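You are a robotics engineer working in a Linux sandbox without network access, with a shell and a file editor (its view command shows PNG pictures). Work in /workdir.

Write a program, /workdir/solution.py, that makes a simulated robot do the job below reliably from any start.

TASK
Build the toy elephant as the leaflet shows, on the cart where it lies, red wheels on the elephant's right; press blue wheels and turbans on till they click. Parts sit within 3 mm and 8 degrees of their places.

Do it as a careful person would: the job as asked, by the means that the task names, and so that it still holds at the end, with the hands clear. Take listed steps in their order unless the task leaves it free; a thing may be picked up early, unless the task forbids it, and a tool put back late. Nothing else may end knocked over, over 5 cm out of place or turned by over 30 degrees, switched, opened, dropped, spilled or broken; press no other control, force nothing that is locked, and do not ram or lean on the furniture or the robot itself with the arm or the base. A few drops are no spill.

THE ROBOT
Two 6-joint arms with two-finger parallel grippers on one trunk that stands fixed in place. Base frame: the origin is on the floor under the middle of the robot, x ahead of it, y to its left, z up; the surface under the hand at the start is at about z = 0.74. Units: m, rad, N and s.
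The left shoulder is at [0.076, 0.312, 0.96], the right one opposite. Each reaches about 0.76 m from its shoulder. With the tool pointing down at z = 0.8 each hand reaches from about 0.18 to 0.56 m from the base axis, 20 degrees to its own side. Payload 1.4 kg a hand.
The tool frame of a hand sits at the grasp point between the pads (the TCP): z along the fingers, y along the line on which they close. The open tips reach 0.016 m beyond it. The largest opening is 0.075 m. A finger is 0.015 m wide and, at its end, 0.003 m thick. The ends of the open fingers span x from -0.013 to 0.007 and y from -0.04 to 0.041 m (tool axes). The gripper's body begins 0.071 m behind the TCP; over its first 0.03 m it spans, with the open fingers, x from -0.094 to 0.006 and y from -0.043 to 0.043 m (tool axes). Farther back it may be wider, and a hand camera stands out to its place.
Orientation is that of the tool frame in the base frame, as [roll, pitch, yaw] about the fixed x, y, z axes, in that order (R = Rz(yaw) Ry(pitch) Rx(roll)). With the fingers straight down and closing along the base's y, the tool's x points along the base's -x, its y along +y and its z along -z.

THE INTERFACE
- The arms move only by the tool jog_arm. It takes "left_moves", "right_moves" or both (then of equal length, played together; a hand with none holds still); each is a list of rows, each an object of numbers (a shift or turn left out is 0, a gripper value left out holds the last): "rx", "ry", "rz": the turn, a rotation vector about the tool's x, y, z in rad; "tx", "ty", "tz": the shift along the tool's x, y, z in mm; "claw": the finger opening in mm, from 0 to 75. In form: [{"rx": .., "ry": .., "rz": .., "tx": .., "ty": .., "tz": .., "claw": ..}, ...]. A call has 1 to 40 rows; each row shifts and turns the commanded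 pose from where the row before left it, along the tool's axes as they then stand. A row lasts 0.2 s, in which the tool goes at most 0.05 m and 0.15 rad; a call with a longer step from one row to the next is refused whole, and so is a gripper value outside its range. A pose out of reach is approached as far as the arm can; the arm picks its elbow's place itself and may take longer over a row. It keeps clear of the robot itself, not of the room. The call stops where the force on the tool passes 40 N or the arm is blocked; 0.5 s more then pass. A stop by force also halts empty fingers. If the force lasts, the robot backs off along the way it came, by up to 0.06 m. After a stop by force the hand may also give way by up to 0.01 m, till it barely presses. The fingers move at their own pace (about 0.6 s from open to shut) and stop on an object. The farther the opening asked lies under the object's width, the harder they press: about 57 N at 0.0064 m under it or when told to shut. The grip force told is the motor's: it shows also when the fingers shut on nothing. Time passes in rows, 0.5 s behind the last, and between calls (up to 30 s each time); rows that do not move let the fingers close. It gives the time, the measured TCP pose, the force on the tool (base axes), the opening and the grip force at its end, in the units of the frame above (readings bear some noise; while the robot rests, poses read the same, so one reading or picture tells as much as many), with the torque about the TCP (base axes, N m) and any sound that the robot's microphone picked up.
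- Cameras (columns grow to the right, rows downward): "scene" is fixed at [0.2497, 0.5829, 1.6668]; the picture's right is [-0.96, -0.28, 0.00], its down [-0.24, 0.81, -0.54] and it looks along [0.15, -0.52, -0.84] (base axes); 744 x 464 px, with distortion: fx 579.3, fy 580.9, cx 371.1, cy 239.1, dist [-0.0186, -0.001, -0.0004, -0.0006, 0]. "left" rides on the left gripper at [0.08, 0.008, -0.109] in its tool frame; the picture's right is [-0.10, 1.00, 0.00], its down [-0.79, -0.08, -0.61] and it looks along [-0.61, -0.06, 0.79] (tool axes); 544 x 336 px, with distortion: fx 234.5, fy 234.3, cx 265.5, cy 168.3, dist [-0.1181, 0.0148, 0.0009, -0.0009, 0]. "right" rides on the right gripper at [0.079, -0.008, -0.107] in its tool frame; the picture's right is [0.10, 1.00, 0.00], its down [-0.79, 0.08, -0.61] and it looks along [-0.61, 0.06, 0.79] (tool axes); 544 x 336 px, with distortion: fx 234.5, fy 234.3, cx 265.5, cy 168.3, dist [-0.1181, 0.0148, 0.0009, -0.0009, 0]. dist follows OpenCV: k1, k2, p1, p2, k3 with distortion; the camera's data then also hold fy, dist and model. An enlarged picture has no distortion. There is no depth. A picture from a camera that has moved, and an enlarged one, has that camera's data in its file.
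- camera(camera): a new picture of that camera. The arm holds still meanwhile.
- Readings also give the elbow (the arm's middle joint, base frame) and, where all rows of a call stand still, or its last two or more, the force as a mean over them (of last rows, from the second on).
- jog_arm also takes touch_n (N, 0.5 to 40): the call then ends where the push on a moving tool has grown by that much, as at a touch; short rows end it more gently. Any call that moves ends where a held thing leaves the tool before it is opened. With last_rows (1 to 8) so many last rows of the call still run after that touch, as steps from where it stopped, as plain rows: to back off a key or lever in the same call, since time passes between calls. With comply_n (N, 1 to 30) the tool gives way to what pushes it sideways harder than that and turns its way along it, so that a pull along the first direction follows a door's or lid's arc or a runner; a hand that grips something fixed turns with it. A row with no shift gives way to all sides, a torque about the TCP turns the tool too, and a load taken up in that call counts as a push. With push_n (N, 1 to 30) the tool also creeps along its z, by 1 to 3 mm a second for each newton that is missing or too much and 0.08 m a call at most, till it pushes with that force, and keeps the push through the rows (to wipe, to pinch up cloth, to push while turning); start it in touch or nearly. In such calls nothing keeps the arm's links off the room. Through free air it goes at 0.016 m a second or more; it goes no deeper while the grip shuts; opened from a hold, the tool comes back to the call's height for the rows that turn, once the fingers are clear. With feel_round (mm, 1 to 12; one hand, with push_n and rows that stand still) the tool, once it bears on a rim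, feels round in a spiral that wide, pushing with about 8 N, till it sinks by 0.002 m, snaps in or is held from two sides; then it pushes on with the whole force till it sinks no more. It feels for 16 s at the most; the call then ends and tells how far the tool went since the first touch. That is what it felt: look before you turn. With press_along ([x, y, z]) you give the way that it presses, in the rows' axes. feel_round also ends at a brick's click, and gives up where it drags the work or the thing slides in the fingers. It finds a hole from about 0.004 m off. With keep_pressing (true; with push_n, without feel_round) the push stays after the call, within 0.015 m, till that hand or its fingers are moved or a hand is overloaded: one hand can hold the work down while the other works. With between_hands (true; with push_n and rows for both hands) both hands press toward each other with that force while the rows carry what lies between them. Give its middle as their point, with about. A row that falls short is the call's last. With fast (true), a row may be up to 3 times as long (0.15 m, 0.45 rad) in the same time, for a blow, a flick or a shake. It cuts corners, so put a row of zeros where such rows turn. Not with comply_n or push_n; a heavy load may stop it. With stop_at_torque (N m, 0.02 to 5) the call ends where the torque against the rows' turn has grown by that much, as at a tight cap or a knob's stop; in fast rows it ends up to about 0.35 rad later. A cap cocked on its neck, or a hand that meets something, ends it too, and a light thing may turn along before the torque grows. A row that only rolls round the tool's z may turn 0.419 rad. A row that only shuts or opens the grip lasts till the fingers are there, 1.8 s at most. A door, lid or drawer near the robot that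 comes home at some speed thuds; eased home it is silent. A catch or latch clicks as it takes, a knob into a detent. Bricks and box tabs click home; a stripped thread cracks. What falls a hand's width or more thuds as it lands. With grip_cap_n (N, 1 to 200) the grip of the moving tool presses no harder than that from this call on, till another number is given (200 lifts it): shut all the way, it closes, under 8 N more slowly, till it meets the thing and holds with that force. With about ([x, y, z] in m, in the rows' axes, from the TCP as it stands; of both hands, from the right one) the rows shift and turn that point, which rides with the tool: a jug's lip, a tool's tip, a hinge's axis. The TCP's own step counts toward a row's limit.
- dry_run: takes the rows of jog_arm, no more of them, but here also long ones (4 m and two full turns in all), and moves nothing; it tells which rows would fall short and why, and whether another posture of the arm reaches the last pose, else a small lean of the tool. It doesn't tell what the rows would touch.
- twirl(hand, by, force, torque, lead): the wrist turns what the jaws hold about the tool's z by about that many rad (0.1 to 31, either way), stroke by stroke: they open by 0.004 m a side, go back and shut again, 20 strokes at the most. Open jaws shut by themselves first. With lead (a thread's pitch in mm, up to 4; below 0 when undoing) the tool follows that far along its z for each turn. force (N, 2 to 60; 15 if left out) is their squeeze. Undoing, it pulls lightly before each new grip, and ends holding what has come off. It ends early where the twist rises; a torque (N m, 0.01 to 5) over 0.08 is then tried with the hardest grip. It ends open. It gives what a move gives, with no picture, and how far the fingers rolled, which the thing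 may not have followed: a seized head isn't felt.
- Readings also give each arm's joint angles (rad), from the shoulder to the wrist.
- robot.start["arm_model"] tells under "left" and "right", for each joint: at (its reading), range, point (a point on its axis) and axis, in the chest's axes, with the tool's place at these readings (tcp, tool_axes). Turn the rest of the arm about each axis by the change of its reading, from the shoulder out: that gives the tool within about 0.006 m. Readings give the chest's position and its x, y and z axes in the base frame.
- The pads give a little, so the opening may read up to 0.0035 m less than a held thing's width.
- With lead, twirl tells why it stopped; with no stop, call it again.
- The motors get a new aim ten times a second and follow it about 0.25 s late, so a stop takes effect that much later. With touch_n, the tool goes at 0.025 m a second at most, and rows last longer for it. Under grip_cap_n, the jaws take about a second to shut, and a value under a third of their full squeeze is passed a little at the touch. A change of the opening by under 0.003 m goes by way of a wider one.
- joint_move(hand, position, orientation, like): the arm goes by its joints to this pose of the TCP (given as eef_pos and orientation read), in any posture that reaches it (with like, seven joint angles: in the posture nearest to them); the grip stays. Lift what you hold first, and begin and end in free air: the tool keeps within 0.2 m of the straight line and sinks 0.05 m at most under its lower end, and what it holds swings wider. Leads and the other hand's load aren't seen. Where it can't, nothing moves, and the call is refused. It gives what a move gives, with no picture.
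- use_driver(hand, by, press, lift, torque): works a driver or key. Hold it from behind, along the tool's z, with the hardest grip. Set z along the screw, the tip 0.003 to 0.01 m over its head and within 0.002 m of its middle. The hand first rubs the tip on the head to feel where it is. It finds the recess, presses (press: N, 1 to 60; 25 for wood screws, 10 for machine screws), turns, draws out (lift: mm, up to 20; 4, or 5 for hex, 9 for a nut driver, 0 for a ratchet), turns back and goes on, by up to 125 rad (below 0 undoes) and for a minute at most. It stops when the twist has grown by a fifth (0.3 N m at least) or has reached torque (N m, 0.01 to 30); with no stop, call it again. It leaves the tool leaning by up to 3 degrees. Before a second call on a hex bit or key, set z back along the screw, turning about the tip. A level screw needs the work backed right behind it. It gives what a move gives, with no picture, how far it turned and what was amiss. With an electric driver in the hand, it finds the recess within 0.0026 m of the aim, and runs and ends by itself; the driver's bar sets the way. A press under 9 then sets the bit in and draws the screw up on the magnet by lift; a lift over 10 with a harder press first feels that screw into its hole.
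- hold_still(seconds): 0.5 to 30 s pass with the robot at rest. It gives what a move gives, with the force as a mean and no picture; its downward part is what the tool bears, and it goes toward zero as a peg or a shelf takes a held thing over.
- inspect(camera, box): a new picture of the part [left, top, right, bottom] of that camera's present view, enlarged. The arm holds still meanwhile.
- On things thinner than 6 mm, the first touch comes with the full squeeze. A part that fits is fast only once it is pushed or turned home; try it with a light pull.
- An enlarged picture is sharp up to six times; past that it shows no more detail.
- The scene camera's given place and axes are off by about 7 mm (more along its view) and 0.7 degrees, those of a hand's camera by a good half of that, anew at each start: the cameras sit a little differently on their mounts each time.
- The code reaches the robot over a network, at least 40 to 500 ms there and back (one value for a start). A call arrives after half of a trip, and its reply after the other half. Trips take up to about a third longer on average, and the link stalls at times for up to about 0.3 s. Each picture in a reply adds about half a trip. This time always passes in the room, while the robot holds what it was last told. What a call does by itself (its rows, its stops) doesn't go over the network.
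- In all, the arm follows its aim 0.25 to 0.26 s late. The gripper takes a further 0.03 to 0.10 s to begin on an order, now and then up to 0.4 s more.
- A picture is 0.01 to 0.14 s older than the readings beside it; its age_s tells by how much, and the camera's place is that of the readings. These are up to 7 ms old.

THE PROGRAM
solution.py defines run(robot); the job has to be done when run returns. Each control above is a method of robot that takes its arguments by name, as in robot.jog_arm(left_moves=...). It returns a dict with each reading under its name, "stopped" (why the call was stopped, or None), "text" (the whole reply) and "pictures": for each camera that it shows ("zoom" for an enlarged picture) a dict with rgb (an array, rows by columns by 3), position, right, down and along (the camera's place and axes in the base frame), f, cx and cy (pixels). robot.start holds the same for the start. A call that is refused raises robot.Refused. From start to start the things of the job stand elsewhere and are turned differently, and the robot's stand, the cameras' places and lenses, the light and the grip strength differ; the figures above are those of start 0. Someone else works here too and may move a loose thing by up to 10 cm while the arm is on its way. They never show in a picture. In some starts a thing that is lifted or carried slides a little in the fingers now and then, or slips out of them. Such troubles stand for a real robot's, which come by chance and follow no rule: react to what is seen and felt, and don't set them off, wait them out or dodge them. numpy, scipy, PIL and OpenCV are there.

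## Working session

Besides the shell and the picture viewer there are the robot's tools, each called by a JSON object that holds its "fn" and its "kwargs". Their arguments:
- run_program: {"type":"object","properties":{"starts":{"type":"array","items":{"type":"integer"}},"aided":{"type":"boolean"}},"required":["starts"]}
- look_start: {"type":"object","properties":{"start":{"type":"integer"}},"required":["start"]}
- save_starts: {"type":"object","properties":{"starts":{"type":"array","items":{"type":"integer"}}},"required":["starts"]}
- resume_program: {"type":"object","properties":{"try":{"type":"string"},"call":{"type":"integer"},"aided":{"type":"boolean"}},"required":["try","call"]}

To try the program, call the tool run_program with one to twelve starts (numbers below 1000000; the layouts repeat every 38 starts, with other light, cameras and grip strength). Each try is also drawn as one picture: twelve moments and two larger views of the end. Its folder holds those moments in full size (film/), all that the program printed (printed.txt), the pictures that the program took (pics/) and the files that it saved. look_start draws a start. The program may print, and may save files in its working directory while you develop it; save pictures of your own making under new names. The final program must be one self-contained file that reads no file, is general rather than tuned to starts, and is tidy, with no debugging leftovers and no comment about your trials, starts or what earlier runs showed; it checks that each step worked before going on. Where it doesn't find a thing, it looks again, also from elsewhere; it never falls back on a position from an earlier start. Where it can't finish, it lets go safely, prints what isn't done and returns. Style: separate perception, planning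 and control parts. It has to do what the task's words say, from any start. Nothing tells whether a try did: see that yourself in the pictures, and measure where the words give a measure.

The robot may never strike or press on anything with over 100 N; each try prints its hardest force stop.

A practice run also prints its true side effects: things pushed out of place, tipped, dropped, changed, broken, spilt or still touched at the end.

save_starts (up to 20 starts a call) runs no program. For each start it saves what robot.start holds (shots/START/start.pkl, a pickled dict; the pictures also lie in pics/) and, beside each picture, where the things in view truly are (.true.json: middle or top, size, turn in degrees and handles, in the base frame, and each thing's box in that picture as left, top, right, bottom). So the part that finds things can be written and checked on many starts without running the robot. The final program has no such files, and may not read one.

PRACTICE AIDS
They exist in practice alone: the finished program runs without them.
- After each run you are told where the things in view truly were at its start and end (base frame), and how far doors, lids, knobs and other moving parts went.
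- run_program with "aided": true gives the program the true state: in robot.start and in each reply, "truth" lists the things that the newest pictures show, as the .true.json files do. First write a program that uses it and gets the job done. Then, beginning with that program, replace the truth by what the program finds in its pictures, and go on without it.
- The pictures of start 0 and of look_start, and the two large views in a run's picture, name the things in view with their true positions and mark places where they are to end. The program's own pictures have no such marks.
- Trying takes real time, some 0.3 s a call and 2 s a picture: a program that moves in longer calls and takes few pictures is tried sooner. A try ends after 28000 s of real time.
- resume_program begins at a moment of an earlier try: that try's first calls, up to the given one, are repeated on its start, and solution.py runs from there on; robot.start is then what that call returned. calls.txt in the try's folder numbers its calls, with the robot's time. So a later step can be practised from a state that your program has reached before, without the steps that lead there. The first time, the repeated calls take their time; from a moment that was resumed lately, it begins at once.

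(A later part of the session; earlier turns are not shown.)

{"fn": "run_program", "kwargs": {"starts": [14,89,118,93,115,116,121,122,124,126,129,132], "aided": true}}

```text
start 14: the program ran to its end; ended at 1004 s after 530 calls; force stops 0; side effects: none; picture: runs/030_start14/film.png
truly, at the start (base frame, m): red wheel with axle middle [0.418, 0.28, 0.768], turned -69.0 degrees; red wheel with axle middle [0.498, 0.28, 0.768], turned -69.0 degrees; wooden elephant middle [0.633, 0.398, 0.791], turned 147.0 degrees; elephant ears middle [0.633, -0.107, 0.77], turned -90.0 degrees; red saddle middle [0.329, 0.147, 0.76], turned -90.0 degrees; yellow seat middle [0.342, 0.318, 0.751], turned -109.0 degrees; toy parasol middle [0.621, -0.257, 0.775], turned -160.0 degrees; blue rider middle [0.396, 0.173, 0.764], turned -152.0 degrees; green guard middle [0.345, 0.0, 0.762], turned -143.0 degrees; blue rider middle [0.357, -0.138, 0.764], turned 132.0 degrees; green guard middle [0.593, 0.019, 0.762], turned 160.0 degrees; blue wheel middle [0.418, -0.07, 0.768], turned 180.0 degrees; blue wheel middle [0.498, -0.07, 0.768], turned 180.0 degrees; orange turban middle [0.509, -0.149, 0.748], turned -116.0 degrees; orange turban middle [0.367, -0.278, 0.748], turned -50.0 degrees; jar middle [0.463, 0.555, 0.756], turned -90.0 degrees
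truly, at the end (base frame, m): red wheel with axle middle [0.452, 0.079, 0.767], turned -180.0 degrees; red wheel with axle middle [0.612, 0.078, 0.767], turned 0.0 degrees; wooden elephant middle [0.511, 0.08, 0.839], turned 180.0 degrees; elephant ears middle [0.607, -0.055, 0.743], turned -133.0 degrees; red saddle middle [0.329, 0.147, 0.76], turned -90.0 degrees; yellow seat middle [0.342, 0.318, 0.751], turned -109.0 degrees; toy parasol middle [0.621, -0.257, 0.775], turned -160.0 degrees; blue rider middle [0.396, 0.173, 0.764], turned -152.0 degrees; green guard middle [0.345, 0.0, 0.762], turned -143.0 degrees; blue rider middle [0.357, -0.138, 0.764], turned 132.0 degrees; green guard middle [0.363, 0.044, 0.762], turned 100.0 degrees; blue wheel middle [0.452, 0.041, 0.767], turned -180.0 degrees; blue wheel middle [0.612, 0.04, 0.767], turned 0.0 degrees; orange turban middle [0.509, -0.149, 0.748], turned -116.0 degrees; orange turban middle [0.367, -0.278, 0.748], turned -50.0 degrees; jar middle [0.463, 0.555, 0.756], turned -90.0 degrees
[351] ## Setback at the elephant: STAGED
[483] ## Setback at the ears: STAGED
[508] ## Setback at the ears: no way to do it was found
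[518] ## Setback at the ears: no way to do it was found
[528] ## Setback at the ears: no way to do it was found
[530] ## Stopped, since no way to do it was found. Not done: ears, saddle, seat, rear rider, front rider, rear turban, front turban, parasol, rear guard, front guard.

start 89: the program ran to its end; ended at 513 s after 262 calls; force stops 0; side effects: none; picture: runs/030_start89/film.png
truly, at the start (base frame, m): red wheel with axle middle [0.368, 0.28, 0.768], turned -69.0 degrees; red wheel with axle middle [0.448, 0.28, 0.768], turned -69.0 degrees; wooden elephant middle [0.573, 0.242, 0.791], turned -57.0 degrees; elephant ears middle [0.583, -0.107, 0.77], turned -90.0 degrees; red saddle middle [0.616, 0.419, 0.76], turned -18.0 degrees; yellow seat middle [0.348, 0.412, 0.751], turned -129.0 degrees; toy parasol middle [0.431, -0.116, 0.776], turned 101.0 degrees; blue rider middle [0.28, -0.165, 0.764], turned -29.0 degrees; green guard middle [0.285, -0.01, 0.762], turned 47.0 degrees; blue rider middle [0.388, -0.215, 0.764], turned -20.0 degrees; green guard middle [0.513, -0.171, 0.762], turned -176.0 degrees; blue wheel middle [0.368, -0.07, 0.768], turned 180.0 degrees; blue wheel middle [0.448, -0.07, 0.768], turned 180.0 degrees; orange turban middle [0.593, -0.252, 0.748], turned 117.0 degrees; orange turban middle [0.271, -0.086, 0.748], turned 33.0 degrees; pine toy cart middle [0.483, 0.08, 0.776], turned 180.0 degrees
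truly, at the end (base frame, m): red wheel with axle middle [0.563, 0.078, 0.767], turned 0.0 degrees; red wheel with axle middle [0.403, 0.08, 0.767], turned -4.0 degrees; wooden elephant middle [0.468, 0.38, 0.791], turned 0.0 degrees; elephant ears middle [0.583, -0.107, 0.77], turned -90.0 degrees; red saddle middle [0.616, 0.419, 0.76], turned -18.0 degrees; yellow seat middle [0.348, 0.412, 0.751], turned -129.0 degrees; toy parasol middle [0.431, -0.116, 0.776], turned 101.0 degrees; blue rider middle [0.28, -0.165, 0.764], turned -29.0 degrees; green guard middle [0.285, -0.01, 0.762], turned 47.0 degrees; blue rider middle [0.388, -0.215, 0.764], turned -20.0 degrees; green guard middle [0.513, -0.171, 0.762], turned -176.0 degrees; blue wheel middle [0.426, -0.04, 0.755], turned 88.0 degrees; blue wheel middle [0.448, -0.076, 0.768], turned 90.0 degrees; orange turban middle [0.593, -0.252, 0.748], turned 117.0 degrees; orange turban middle [0.271, -0.086, 0.748], turned 33.0 degrees; gilt spire middle [0.323, -0.48, 0.76], turned -90.0 degrees
[187] ## Setback at the front blue wheel: STAGED
[233] ## Setback at the front blue wheel: the wheel isn't where it was
[246] ## Setback at the front blue wheel: the wheel isn't where it was
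[258] ## Setback at the front blue wheel: the wheel isn't where it was
[262] ## Stopped, since the wheel isn't where it was. Not done: front blue wheel, rear blue wheel, elephant, ears, saddle, seat, rear rider, front rider, rear turban, front turban, parasol, rear guard, front guard.

start 118: the program ran to its end; ended at 2049 s after 1124 calls; force stops 0; side effects: none; picture: runs/030_start118/film.png
truly, at the start (base frame, m): red wheel with axle middle [0.418, 0.33, 0.768], turned -69.0 degrees; red wheel with axle middle [0.498, 0.33, 0.768], turned -69.0 degrees; wooden elephant middle [0.627, 0.306, 0.791], turned -98.0 degrees; elephant ears middle [0.633, -0.057, 0.77], turned -90.0 degrees; red saddle middle [0.706, 0.375, 0.76], turned 94.0 degrees; yellow seat middle [0.473, 0.456, 0.751], turned 163.0 degrees; toy parasol middle [0.478, -0.138, 0.776], turned -104.0 degrees; blue rider middle [0.652, 0.028, 0.764], turned -98.0 degrees; green guard middle [0.341, 0.02, 0.762], turned -161.0 degrees; blue rider middle [0.35, -0.21, 0.764], turned -150.0 degrees; green guard middle [0.524, 0.03, 0.762], turned 73.0 degrees; blue wheel middle [0.418, -0.02, 0.768], turned -180.0 degrees; blue wheel middle [0.498, -0.02, 0.768], turned -180.0 degrees; orange turban middle [0.423, 0.185, 0.748], turned -142.0 degrees; orange turban middle [0.347, 0.107, 0.748], turned 5.0 degrees; pine toy cart middle [0.533, 0.13, 0.776], turned -180.0 degrees
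truly, at the end (base frame, m): red wheel with axle middle [0.452, 0.129, 0.767], turned 1.0 degrees; red wheel with axle middle [0.612, 0.129, 0.767], turned 0.0 degrees; wooden elephant middle [0.51, 0.13, 0.839], turned -180.0 degrees; elephant ears middle [0.482, 0.13, 0.866], turned -90.0 degrees; red saddle middle [0.536, 0.13, 0.862], turned 0.0 degrees; yellow seat middle [0.535, 0.13, 0.893], turned -180.0 degrees; toy parasol middle [0.535, 0.13, 0.943], turned -41.0 degrees; blue rider middle [0.558, 0.129, 0.916], turned 139.0 degrees; green guard middle [0.646, 0.13, 0.805], turned -132.0 degrees; blue rider middle [0.513, 0.129, 0.916], turned 106.0 degrees; green guard middle [0.419, 0.13, 0.805], turned 178.0 degrees; blue wheel middle [0.453, 0.091, 0.767], turned -180.0 degrees; orange turban middle [0.558, 0.129, 0.942], turned -53.0 degrees; orange turban middle [0.513, 0.129, 0.942], turned -20.0 degrees; gilt spire middle [0.373, -0.43, 0.76], turned -90.0 degrees; green altar block middle [0.383, -0.57, 0.753], turned -86.0 degrees
[190] ## Setback at the front blue wheel: STAGED
[467] ## Setback at the ears: STAGED
[582] ## Setback at the saddle: STAGED
[711] ## Setback at the rear rider: STAGED
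[872] ## Setback at the rear turban: STAGED
[1124] ## The elephant is built.

start 93: the program ran to its end; ended at 1739 s after 1073 calls; force stops 0; side effects: none; picture: runs/030_start93/film.png
truly, at the start (base frame, m): red wheel with axle middle [0.418, 0.28, 0.768], turned -69.0 degrees; red wheel with axle middle [0.498, 0.28, 0.768], turned -69.0 degrees; wooden elephant middle [0.656, 0.309, 0.791], turned -92.0 degrees; elephant ears middle [0.633, -0.107, 0.77], turned -90.0 degrees; red saddle middle [0.627, 0.176, 0.76], turned 79.0 degrees; yellow seat middle [0.422, 0.159, 0.751], turned -10.0 degrees; toy parasol middle [0.761, -0.182, 0.776], turned 108.0 degrees; blue rider middle [0.369, -0.019, 0.764], turned 171.0 degrees; green guard middle [0.503, 0.17, 0.762], turned -144.0 degrees; blue rider middle [0.577, -0.096, 0.764], turned 85.0 degrees; green guard middle [0.423, -0.138, 0.762], turned 153.0 degrees; blue wheel middle [0.418, -0.07, 0.768], turned 180.0 degrees; blue wheel middle [0.498, -0.07, 0.768], turned 180.0 degrees; orange turban middle [0.41, -0.234, 0.748], turned 153.0 degrees; orange turban middle [0.423, 0.017, 0.748], turned -108.0 degrees; pine toy cart middle [0.533, 0.08, 0.776], turned 180.0 degrees
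truly, at the end (base frame, m): red wheel with axle middle [0.613, 0.078, 0.767], turned 0.0 degrees; red wheel with axle middle [0.453, 0.079, 0.767], turned 0.0 degrees; wooden elephant middle [0.511, 0.08, 0.839], turned 180.0 degrees; elephant ears middle [0.483, 0.08, 0.866], turned -90.0 degrees; red saddle middle [0.537, 0.079, 0.862], turned 180.0 degrees; yellow seat middle [0.537, 0.08, 0.893], turned -2.0 degrees; toy parasol middle [0.537, 0.079, 0.943], turned -14.0 degrees; blue rider middle [0.514, 0.08, 0.916], turned 46.0 degrees; green guard middle [0.42, 0.081, 0.805], turned -55.0 degrees; blue rider middle [0.559, 0.079, 0.916], turned 82.0 degrees; green guard middle [0.646, 0.078, 0.805], turned 133.0 degrees; blue wheel middle [0.453, 0.041, 0.767], turned 180.0 degrees; orange turban middle [0.559, 0.079, 0.942], turned -147.0 degrees; orange turban middle [0.514, 0.08, 0.942], turned 125.0 degrees; gilt spire middle [0.373, -0.48, 0.76], turned -90.0 degrees; green altar block middle [0.383, -0.62, 0.753], turned -86.0 degrees
[345] ## Setback at the elephant: STAGED
[485] ## Setback at the ears: STAGED
[497] ## Setback at the ears: the ears isn't where it was
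[855] ## Setback at the parasol: STAGED
[937] ## Setback at the rear guard: STAGED
[1073] ## The elephant is built.

start 115: the program ran to its end; ended at 1643 s after 1071 calls; force stops 0; side effects: none; picture: runs/030_start115/film.png
truly, at the start (base frame, m): red wheel with axle middle [0.368, 0.33, 0.768], turned -69.0 degrees; red wheel with axle middle [0.448, 0.33, 0.768], turned -69.0 degrees; wooden elephant middle [0.589, 0.4, 0.791], turned -37.0 degrees; elephant ears middle [0.583, -0.057, 0.77], turned -90.0 degrees; red saddle middle [0.318, 0.423, 0.76], turned 153.0 degrees; yellow seat middle [0.293, 0.333, 0.751], turned 140.0 degrees; toy parasol middle [0.616, -0.18, 0.776], turned 106.0 degrees; blue rider middle [0.364, 0.012, 0.764], turned -28.0 degrees; green guard middle [0.282, -0.195, 0.762], turned -131.0 degrees; blue rider middle [0.678, 0.088, 0.764], turned -47.0 degrees; green guard middle [0.505, -0.142, 0.762], turned -95.0 degrees; blue wheel middle [0.368, -0.02, 0.768], turned -180.0 degrees; blue wheel middle [0.448, -0.02, 0.768], turned -180.0 degrees; orange turban middle [0.472, -0.092, 0.748], turned 94.0 degrees; orange turban middle [0.459, -0.175, 0.748], turned -64.0 degrees; pine toy cart middle [0.483, 0.13, 0.776], turned -180.0 degrees
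truly, at the end (base frame, m): red wheel with axle middle [0.562, 0.129, 0.767], turned 0.0 degrees; red wheel with axle middle [0.402, 0.129, 0.767], turned 0.0 degrees; wooden elephant middle [0.461, 0.13, 0.839], turned 180.0 degrees; elephant ears middle [0.433, 0.129, 0.866], turned -90.0 degrees; red saddle middle [0.486, 0.13, 0.862], turned -180.0 degrees; yellow seat middle [0.486, 0.129, 0.893], turned 0.0 degrees; toy parasol middle [0.486, 0.129, 0.943], turned 65.0 degrees; blue rider middle [0.463, 0.129, 0.916], turned 61.0 degrees; green guard middle [0.595, 0.13, 0.805], turned -131.0 degrees; blue rider middle [0.509, 0.129, 0.916], turned 57.0 degrees; green guard middle [0.37, 0.13, 0.805], turned -51.0 degrees; blue wheel middle [0.402, 0.091, 0.767], turned 180.0 degrees; blue wheel middle [0.562, 0.091, 0.767], turned 0.0 degrees; orange turban middle [0.463, 0.129, 0.942], turned -148.0 degrees; orange turban middle [0.509, 0.129, 0.942], turned 24.0 degrees; gilt spire middle [0.323, -0.43, 0.76], turned -90.0 degrees
[293] ## Setback at the elephant: STAGED
[385] ## Setback at the ears: the ears isn't where it was
[509] ## Setback at the seat: STAGED
[629] ## Setback at the rear rider: STAGED
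[872] ## Setback at the parasol: STAGED
[1071] ## The elephant is built.

start 116: the program ran to its end; ended at 2219 s after 1273 calls; force stops 0; side effects: none; picture: runs/030_start116/film.png
truly, at the start (base frame, m): red wheel with axle middle [0.318, 0.28, 0.768], turned -69.0 degrees; red wheel with axle middle [0.398, 0.28, 0.768], turned -69.0 degrees; wooden elephant middle [0.515, 0.194, 0.791], turned 9.0 degrees; elephant ears middle [0.533, -0.107, 0.77], turned -90.0 degrees; red saddle middle [0.516, 0.263, 0.76], turned -164.0 degrees; yellow seat middle [0.477, 0.362, 0.751], turned 8.0 degrees; toy parasol middle [0.301, -0.26, 0.776], turned -78.0 degrees; blue rider middle [0.608, -0.122, 0.764], turned -34.0 degrees; green guard middle [0.702, -0.174, 0.762], turned -12.0 degrees; blue rider middle [0.46, -0.066, 0.764], turned 164.0 degrees; green guard middle [0.455, -0.279, 0.762], turned 107.0 degrees; blue wheel middle [0.318, -0.07, 0.768], turned 180.0 degrees; blue wheel middle [0.398, -0.07, 0.768], turned 180.0 degrees; orange turban middle [0.423, -0.216, 0.748], turned -55.0 degrees; orange turban middle [0.628, -0.225, 0.748], turned 72.0 degrees; gilt spire middle [0.273, -0.48, 0.76], turned -90.0 degrees
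truly, at the end (base frame, m): red wheel with axle middle [0.513, 0.078, 0.767], turned 0.0 degrees; red wheel with axle middle [0.353, 0.079, 0.767], turned -180.0 degrees; wooden elephant middle [0.411, 0.08, 0.839], turned 179.0 degrees; elephant ears middle [0.383, 0.08, 0.866], turned -90.0 degrees; red saddle middle [0.437, 0.079, 0.862], turned 179.0 degrees; yellow seat middle [0.437, 0.08, 0.893], turned 0.0 degrees; toy parasol middle [0.437, 0.08, 0.943], turned 2.0 degrees; blue rider middle [0.414, 0.08, 0.916], turned -6.0 degrees; green guard middle [0.32, 0.08, 0.805], turned 2.0 degrees; blue rider middle [0.46, 0.08, 0.916], turned 106.0 degrees; green guard middle [0.546, 0.079, 0.805], turned -164.0 degrees; blue wheel middle [0.353, 0.041, 0.767], turned 0.0 degrees; blue wheel middle [0.513, 0.04, 0.767], turned 180.0 degrees; orange turban middle [0.46, 0.08, 0.942], turned 65.0 degrees; orange turban middle [0.414, 0.08, 0.942], turned 115.0 degrees; pine toy cart middle [0.433, 0.079, 0.776], turned 180.0 degrees
[499] ## Setback at the ears: STAGED
[561] ## Setback at the ears: the ears isn't where it was
[694] ## Setback at the seat: STAGED
[763] ## Setback at the seat: the seat isn't where it was
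[1105] ## Setback at the parasol: STAGED
[1273] ## The elephant is built.

start 121: the program ran to its end; ended at 395 s after 240 calls; force stops 0; side effects: toy cart was pushed out of place; picture: runs/030_start121/film.png
truly, at the start (base frame, m): red wheel with axle middle [0.368, 0.18, 0.768], turned -69.0 degrees; red wheel with axle middle [0.448, 0.18, 0.768], turned -69.0 degrees; wooden elephant middle [0.663, 0.221, 0.791], turned 6.0 degrees; elephant ears middle [0.583, -0.207, 0.77], turned -90.0 degrees; red saddle middle [0.342, 0.068, 0.76], turned -123.0 degrees; yellow seat middle [0.321, 0.287, 0.751], turned 16.0 degrees; toy parasol middle [0.342, -0.312, 0.776], turned 20.0 degrees; blue rider middle [0.29, -0.078, 0.764], turned -37.0 degrees; green guard middle [0.537, -0.153, 0.762], turned 175.0 degrees; blue rider middle [0.506, -0.275, 0.764], turned -139.0 degrees; green guard middle [0.533, -0.215, 0.762], turned 159.0 degrees; blue wheel middle [0.368, -0.17, 0.768], turned 180.0 degrees; blue wheel middle [0.448, -0.17, 0.768], turned 180.0 degrees; orange turban middle [0.342, -0.388, 0.748], turned 2.0 degrees; red roof tier middle [0.398, -0.455, 0.748], turned -94.0 degrees; pine toy cart middle [0.483, -0.02, 0.776], turned 180.0 degrees
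truly, at the end (base frame, m): red wheel with axle middle [0.368, 0.18, 0.768], turned -69.0 degrees; red wheel with axle middle [0.429, 0.034, 0.784], turned -1.0 degrees; wooden elephant middle [0.663, 0.221, 0.791], turned 6.0 degrees; elephant ears middle [0.583, -0.207, 0.77], turned -90.0 degrees; red saddle middle [0.342, 0.068, 0.76], turned -123.0 degrees; yellow seat middle [0.321, 0.287, 0.751], turned 16.0 degrees; toy parasol middle [0.342, -0.312, 0.776], turned 20.0 degrees; blue rider middle [0.29, -0.078, 0.764], turned -37.0 degrees; green guard middle [0.537, -0.153, 0.762], turned 175.0 degrees; blue rider middle [0.506, -0.275, 0.764], turned -139.0 degrees; green guard middle [0.533, -0.215, 0.762], turned 159.0 degrees; blue wheel middle [0.368, -0.17, 0.768], turned 180.0 degrees; blue wheel middle [0.448, -0.17, 0.768], turned 180.0 degrees; orange turban middle [0.56, -0.09, 0.748], turned 121.0 degrees; orange turban middle [0.342, -0.388, 0.748], turned 2.0 degrees; red parcel middle [0.373, 0.565, 0.757], turned -93.0 degrees
[51] ## Setback at the front axle: STAGED
[170] ## Setback at the front axle: the hand doesn't get to its pose
[179] ## Setback at the front axle: the hand doesn't get to its pose
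[224] ## Setback at the front axle: the cart isn't where it was
[240] ## Stopped, since the cart isn't where it was. Not done: front axle, rear axle, front blue wheel, rear blue wheel, elephant, ears, saddle, seat, rear rider, front rider, rear turban, front turban, parasol, rear guard, front guard.

start 122: the program ran to its end; ended at 1608 s after 949 calls; force stops 0; side effects: none; picture: runs/030_start122/film.png
truly, at the start (base frame, m): red wheel with axle middle [0.268, 0.33, 0.768], turned -69.0 degrees; red wheel with axle middle [0.348, 0.33, 0.768], turned -69.0 degrees; wooden elephant middle [0.537, 0.394, 0.791], turned -79.0 degrees; elephant ears middle [0.483, -0.057, 0.77], turned -90.0 degrees; red saddle middle [0.372, 0.451, 0.76], turned 53.0 degrees; yellow seat middle [0.495, 0.217, 0.751], turned 178.0 degrees; toy parasol middle [0.326, 0.031, 0.776], turned 65.0 degrees; blue rider middle [0.198, 0.055, 0.764], turned 149.0 degrees; green guard middle [0.185, 0.171, 0.762], turned 124.0 degrees; blue rider middle [0.404, -0.222, 0.764], turned 168.0 degrees; green guard middle [0.297, -0.121, 0.762], turned 29.0 degrees; blue wheel middle [0.268, -0.02, 0.768], turned 180.0 degrees; blue wheel middle [0.348, -0.02, 0.768], turned 180.0 degrees; orange turban middle [0.556, -0.065, 0.748], turned 50.0 degrees; orange turban middle [0.274, -0.197, 0.748], turned 35.0 degrees; pine toy cart middle [0.383, 0.13, 0.776], turned 180.0 degrees
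truly, at the end (base frame, m): red wheel with axle middle [0.464, 0.129, 0.767], turned 0.0 degrees; red wheel with axle middle [0.303, 0.129, 0.767], turned 0.0 degrees; wooden elephant middle [0.362, 0.13, 0.839], turned 180.0 degrees; elephant ears middle [0.334, 0.131, 0.866], turned -90.0 degrees; red saddle middle [0.387, 0.13, 0.862], turned 0.0 degrees; yellow seat middle [0.388, 0.131, 0.893], turned -179.0 degrees; toy parasol middle [0.387, 0.131, 0.943], turned -158.0 degrees; blue rider middle [0.365, 0.13, 0.916], turned -130.0 degrees; green guard middle [0.27, 0.131, 0.805], turned -29.0 degrees; blue rider middle [0.41, 0.131, 0.916], turned -118.0 degrees; green guard middle [0.496, 0.129, 0.805], turned 58.0 degrees; blue wheel middle [0.463, 0.091, 0.767], turned 180.0 degrees; blue wheel middle [0.303, 0.091, 0.767], turned 173.0 degrees; orange turban middle [0.41, 0.131, 0.942], turned 35.0 degrees; orange turban middle [0.365, 0.13, 0.942], turned 124.0 degrees; gilt spire middle [0.223, -0.43, 0.76], turned -90.0 degrees
[165] ## Setback at the front blue wheel: STAGED
[382] ## Setback at the saddle: STAGED
[466] ## Setback at the seat: STAGED
[545] ## Setback at the rear rider: STAGED
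[793] ## Setback at the parasol: STAGED
[949] ## The elephant is built.

start 124: the program ran to its end; ended at 2198 s after 1191 calls; force stops 0; side effects: none; picture: runs/030_start124/film.png
truly, at the start (base frame, m): red wheel with axle middle [0.268, 0.38, 0.768], turned -69.0 degrees; red wheel with axle middle [0.348, 0.38, 0.768], turned -69.0 degrees; wooden elephant middle [0.489, 0.344, 0.791], turned 2.0 degrees; elephant ears middle [0.483, -0.007, 0.77], turned -90.0 degrees; red saddle middle [0.294, 0.49, 0.76], turned -48.0 degrees; yellow seat middle [0.519, 0.442, 0.751], turned -83.0 degrees; toy parasol middle [0.561, 0.056, 0.776], turned 91.0 degrees; blue rider middle [0.367, -0.106, 0.764], turned 25.0 degrees; green guard middle [0.269, 0.079, 0.762], turned 7.0 degrees; blue rider middle [0.442, -0.195, 0.764], turned -77.0 degrees; green guard middle [0.535, -0.068, 0.762], turned -39.0 degrees; blue wheel middle [0.268, 0.03, 0.768], turned 180.0 degrees; blue wheel middle [0.348, 0.03, 0.768], turned 180.0 degrees; orange turban middle [0.312, 0.089, 0.748], turned -124.0 degrees; orange turban middle [0.426, 0.021, 0.748], turned -102.0 degrees; pine toy cart middle [0.383, 0.18, 0.776], turned 180.0 degrees
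truly, at the end (base frame, m): red wheel with axle middle [0.304, 0.178, 0.767], turned 0.0 degrees; red wheel with axle middle [0.464, 0.179, 0.767], turned 1.0 degrees; wooden elephant middle [0.363, 0.179, 0.839], turned -179.0 degrees; elephant ears middle [0.334, 0.179, 0.866], turned -89.0 degrees; red saddle middle [0.388, 0.179, 0.862], turned 0.0 degrees; yellow seat middle [0.388, 0.179, 0.893], turned 1.0 degrees; toy parasol middle [0.388, 0.179, 0.943], turned -51.0 degrees; blue rider middle [0.411, 0.18, 0.916], turned 4.0 degrees; green guard middle [0.496, 0.179, 0.805], turned -5.0 degrees; blue rider middle [0.366, 0.178, 0.916], turned 14.0 degrees; green guard middle [0.271, 0.179, 0.805], turned -145.0 degrees; blue wheel middle [0.464, 0.141, 0.767], turned 0.0 degrees; blue wheel middle [0.304, 0.14, 0.767], turned 1.0 degrees; orange turban middle [0.366, 0.178, 0.942], turned 148.0 degrees; orange turban middle [0.411, 0.18, 0.942], turned -71.0 degrees; green altar block middle [0.233, -0.52, 0.753], turned -86.0 degrees
[53] ## Setback at the front axle: STAGED
[497] ## Setback at the saddle: STAGED
[676] ## Setback at the rear rider: STAGED
[902] ## Setback at the parasol: STAGED
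[1014] ## Setback at the rear guard: STAGED
[1191] ## The elephant is built.

start 126: the program ran to its end; ended at 1551 s after 708 calls; force stops 0; side effects: toy elephant is still touched; picture: runs/030_start126/film.png
truly, at the start (base frame, m): red wheel with axle middle [0.318, 0.23, 0.768], turned -69.0 degrees; red wheel with axle middle [0.398, 0.23, 0.768], turned -69.0 degrees; wooden elephant middle [0.545, 0.261, 0.791], turned 175.0 degrees; elephant ears middle [0.533, -0.157, 0.77], turned -90.0 degrees; red saddle middle [0.523, 0.111, 0.76], turned -91.0 degrees; yellow seat middle [0.24, 0.097, 0.751], turned 132.0 degrees; toy parasol middle [0.48, -0.058, 0.776], turned 94.0 degrees; blue rider middle [0.414, -0.266, 0.764], turned 145.0 degrees; green guard middle [0.494, -0.216, 0.762], turned 132.0 degrees; blue rider middle [0.24, -0.083, 0.764], turned -120.0 degrees; green guard middle [0.365, -0.203, 0.762], turned 127.0 degrees; blue wheel middle [0.318, -0.12, 0.768], turned 180.0 degrees; blue wheel middle [0.398, -0.12, 0.768], turned 180.0 degrees; orange turban middle [0.239, -0.004, 0.748], turned -157.0 degrees; orange turban middle [0.592, -0.084, 0.748], turned -92.0 degrees; pine toy cart middle [0.433, 0.03, 0.776], turned 180.0 degrees
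truly, at the end (base frame, m): red wheel with axle middle [0.353, 0.028, 0.767], turned 1.0 degrees; red wheel with axle middle [0.512, 0.029, 0.767], turned 1.0 degrees; elephant ears middle [0.533, -0.157, 0.77], turned -90.0 degrees; red saddle middle [0.387, 0.358, 0.76], turned -180.0 degrees; yellow seat middle [0.243, 0.062, 0.751], turned 119.0 degrees; toy parasol middle [0.289, -0.198, 0.775], turned 107.0 degrees; blue rider middle [0.414, -0.266, 0.764], turned 145.0 degrees; green guard middle [0.494, -0.216, 0.762], turned 132.0 degrees; blue rider middle [0.24, -0.083, 0.764], turned -120.0 degrees; green guard middle [0.365, -0.203, 0.762], turned 127.0 degrees; blue wheel middle [0.513, -0.009, 0.767], turned 0.0 degrees; blue wheel middle [0.353, -0.01, 0.767], turned 168.0 degrees; orange turban middle [0.239, -0.004, 0.748], turned -157.0 degrees; orange turban middle [0.592, -0.084, 0.748], turned -92.0 degrees; gilt spire middle [0.273, -0.53, 0.76], turned -90.0 degrees; orange roof tier middle [0.348, -0.493, 0.748], turned -89.0 degrees
[184] ## Setback at the front blue wheel: STAGED
[462] ## Setback at the elephant: STAGED
[550] ## Setback at the elephant: no way to do it was found
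[630] ## Setback at the elephant: no way to do it was found
[705] ## Setback at the elephant: no way to do it was found
[708] ## Stopped, since no way to do it was found. Not done: elephant, ears, saddle, seat, rear rider, front rider, rear turban, front turban, parasol, rear guard, front guard.

start 129: the program ran to its end; ended at 627 s after 322 calls; force stops 0; side effects: none; picture: runs/030_start129/film.png
truly, at the start (base frame, m): red wheel with axle middle [0.318, 0.38, 0.768], turned -69.0 degrees; red wheel with axle middle [0.398, 0.38, 0.768], turned -69.0 degrees; wooden elephant middle [0.552, 0.377, 0.791], turned -107.0 degrees; elephant ears middle [0.533, -0.007, 0.77], turned -90.0 degrees; red saddle middle [0.566, 0.525, 0.76], turned -19.0 degrees; yellow seat middle [0.244, 0.445, 0.751], turned 80.0 degrees; toy parasol middle [0.266, -0.117, 0.776], turned 37.0 degrees; blue rider middle [0.631, -0.095, 0.764], turned -106.0 degrees; green guard middle [0.474, 0.04, 0.762], turned 63.0 degrees; blue rider middle [0.344, 0.114, 0.764], turned 138.0 degrees; green guard middle [0.388, -0.119, 0.762], turned -44.0 degrees; blue wheel middle [0.318, 0.03, 0.768], turned 180.0 degrees; blue wheel middle [0.398, 0.03, 0.768], turned 180.0 degrees; orange turban middle [0.456, -0.022, 0.748], turned -16.0 degrees; orange turban middle [0.366, -0.068, 0.748], turned -14.0 degrees; gilt spire middle [0.273, -0.38, 0.76], turned -90.0 degrees
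truly, at the end (base frame, m): red wheel with axle middle [0.379, 0.234, 0.784], turned -47.0 degrees; red wheel with axle middle [0.318, 0.38, 0.768], turned -67.0 degrees; wooden elephant middle [0.552, 0.377, 0.791], turned -107.0 degrees; elephant ears middle [0.533, -0.007, 0.77], turned -90.0 degrees; red saddle middle [0.566, 0.525, 0.76], turned -19.0 degrees; yellow seat middle [0.244, 0.445, 0.751], turned 80.0 degrees; toy parasol middle [0.266, -0.117, 0.776], turned 37.0 degrees; blue rider middle [0.631, -0.095, 0.764], turned -106.0 degrees; green guard middle [0.474, 0.04, 0.762], turned 63.0 degrees; blue rider middle [0.344, 0.114, 0.764], turned 138.0 degrees; green guard middle [0.388, -0.119, 0.762], turned -44.0 degrees; blue wheel middle [0.318, 0.03, 0.768], turned 180.0 degrees; blue wheel middle [0.398, 0.03, 0.768], turned 180.0 degrees; orange turban middle [0.456, -0.022, 0.748], turned -16.0 degrees; orange turban middle [0.366, -0.068, 0.748], turned -14.0 degrees; green altar block middle [0.283, -0.52, 0.753], turned -86.0 degrees
[56] ## Setback at the front axle: STAGED
[176] ## Setback at the front axle: the front axle doesn't go home
[185] ## Setback at the front axle: the hand doesn't get to its pose
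[300] ## Setback at the front axle: the hand doesn't get to its pose
[322] ## Stopped, since the hand doesn't get to its pose. Not done: front axle, rear axle, front blue wheel, rear blue wheel, elephant, ears, saddle, seat, rear rider, front rider, rear turban, front turban, parasol, rear guard, front guard.

start 132: the program ran to its end; ended at 2223 s after 1250 calls; force stops 0; side effects: none; picture: runs/030_start132/film.png
truly, at the start (base frame, m): red wheel with axle middle [0.318, 0.18, 0.768], turned -69.0 degrees; red wheel with axle middle [0.398, 0.18, 0.768], turned -69.0 degrees; wooden elephant middle [0.642, 0.224, 0.791], turned -29.0 degrees; elephant ears middle [0.533, -0.207, 0.77], turned -90.0 degrees; red saddle middle [0.244, 0.298, 0.76], turned 105.0 degrees; yellow seat middle [0.345, 0.073, 0.751], turned -8.0 degrees; toy parasol middle [0.292, -0.24, 0.776], turned -123.0 degrees; blue rider middle [0.227, -0.085, 0.764], turned 48.0 degrees; green guard middle [0.268, -0.072, 0.762], turned 84.0 degrees; blue rider middle [0.343, -0.392, 0.764], turned 113.0 degrees; green guard middle [0.466, -0.387, 0.762], turned 74.0 degrees; blue wheel middle [0.318, -0.17, 0.768], turned 180.0 degrees; blue wheel middle [0.398, -0.17, 0.768], turned 180.0 degrees; orange turban middle [0.356, -0.102, 0.748], turned 103.0 degrees; orange turban middle [0.697, -0.335, 0.748], turned -156.0 degrees; pine toy cart middle [0.433, -0.02, 0.776], turned 180.0 degrees
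truly, at the end (base frame, m): red wheel with axle middle [0.514, -0.022, 0.767], turned 0.0 degrees; red wheel with axle middle [0.354, -0.021, 0.767], turned 0.0 degrees; wooden elephant middle [0.412, -0.02, 0.839], turned 180.0 degrees; elephant ears middle [0.383, -0.02, 0.866], turned -90.0 degrees; red saddle middle [0.438, -0.02, 0.862], turned -1.0 degrees; yellow seat middle [0.438, -0.02, 0.893], turned -1.0 degrees; toy parasol middle [0.438, -0.02, 0.943], turned -180.0 degrees; blue rider middle [0.416, -0.019, 0.916], turned -119.0 degrees; green guard middle [0.321, -0.02, 0.805], turned 128.0 degrees; blue rider middle [0.461, -0.021, 0.916], turned 163.0 degrees; green guard middle [0.547, -0.021, 0.805], turned 149.0 degrees; blue wheel middle [0.354, -0.059, 0.767], turned 180.0 degrees; blue wheel middle [0.514, -0.06, 0.767], turned 180.0 degrees; orange turban middle [0.461, -0.021, 0.942], turned -134.0 degrees; orange turban middle [0.416, -0.019, 0.942], turned -141.0 degrees; pine toy cart middle [0.434, -0.021, 0.776], turned 180.0 degrees
[91] ## Setback at the front axle: STAGED
[315] ## Setback at the front blue wheel: STAGED
[648] ## Setback at the saddle: STAGED
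[804] ## Setback at the rear rider: STAGED
[945] ## Setback at the rear turban: STAGED
[1250] ## The elephant is built.
```

```bash
cd /workdir; ls; wc -l src/*; ls tries 2>/dev/null | tail -30
```

```text
dev
pics
runs
shots
solution.py
src
start0
tmp
   188 src/a_geometry.py
   219 src/b_solids.py
   255 src/c_shapes.py
   280 src/d_vision.py
   257 src/e_belief.py
   423 src/f_world.py
   574 src/g_plan.py
   154 src/h_control.py
   164 src/i_lookout.py
   325 src/j_fitter.py
   145 src/k_builder.py
  2984 total
```

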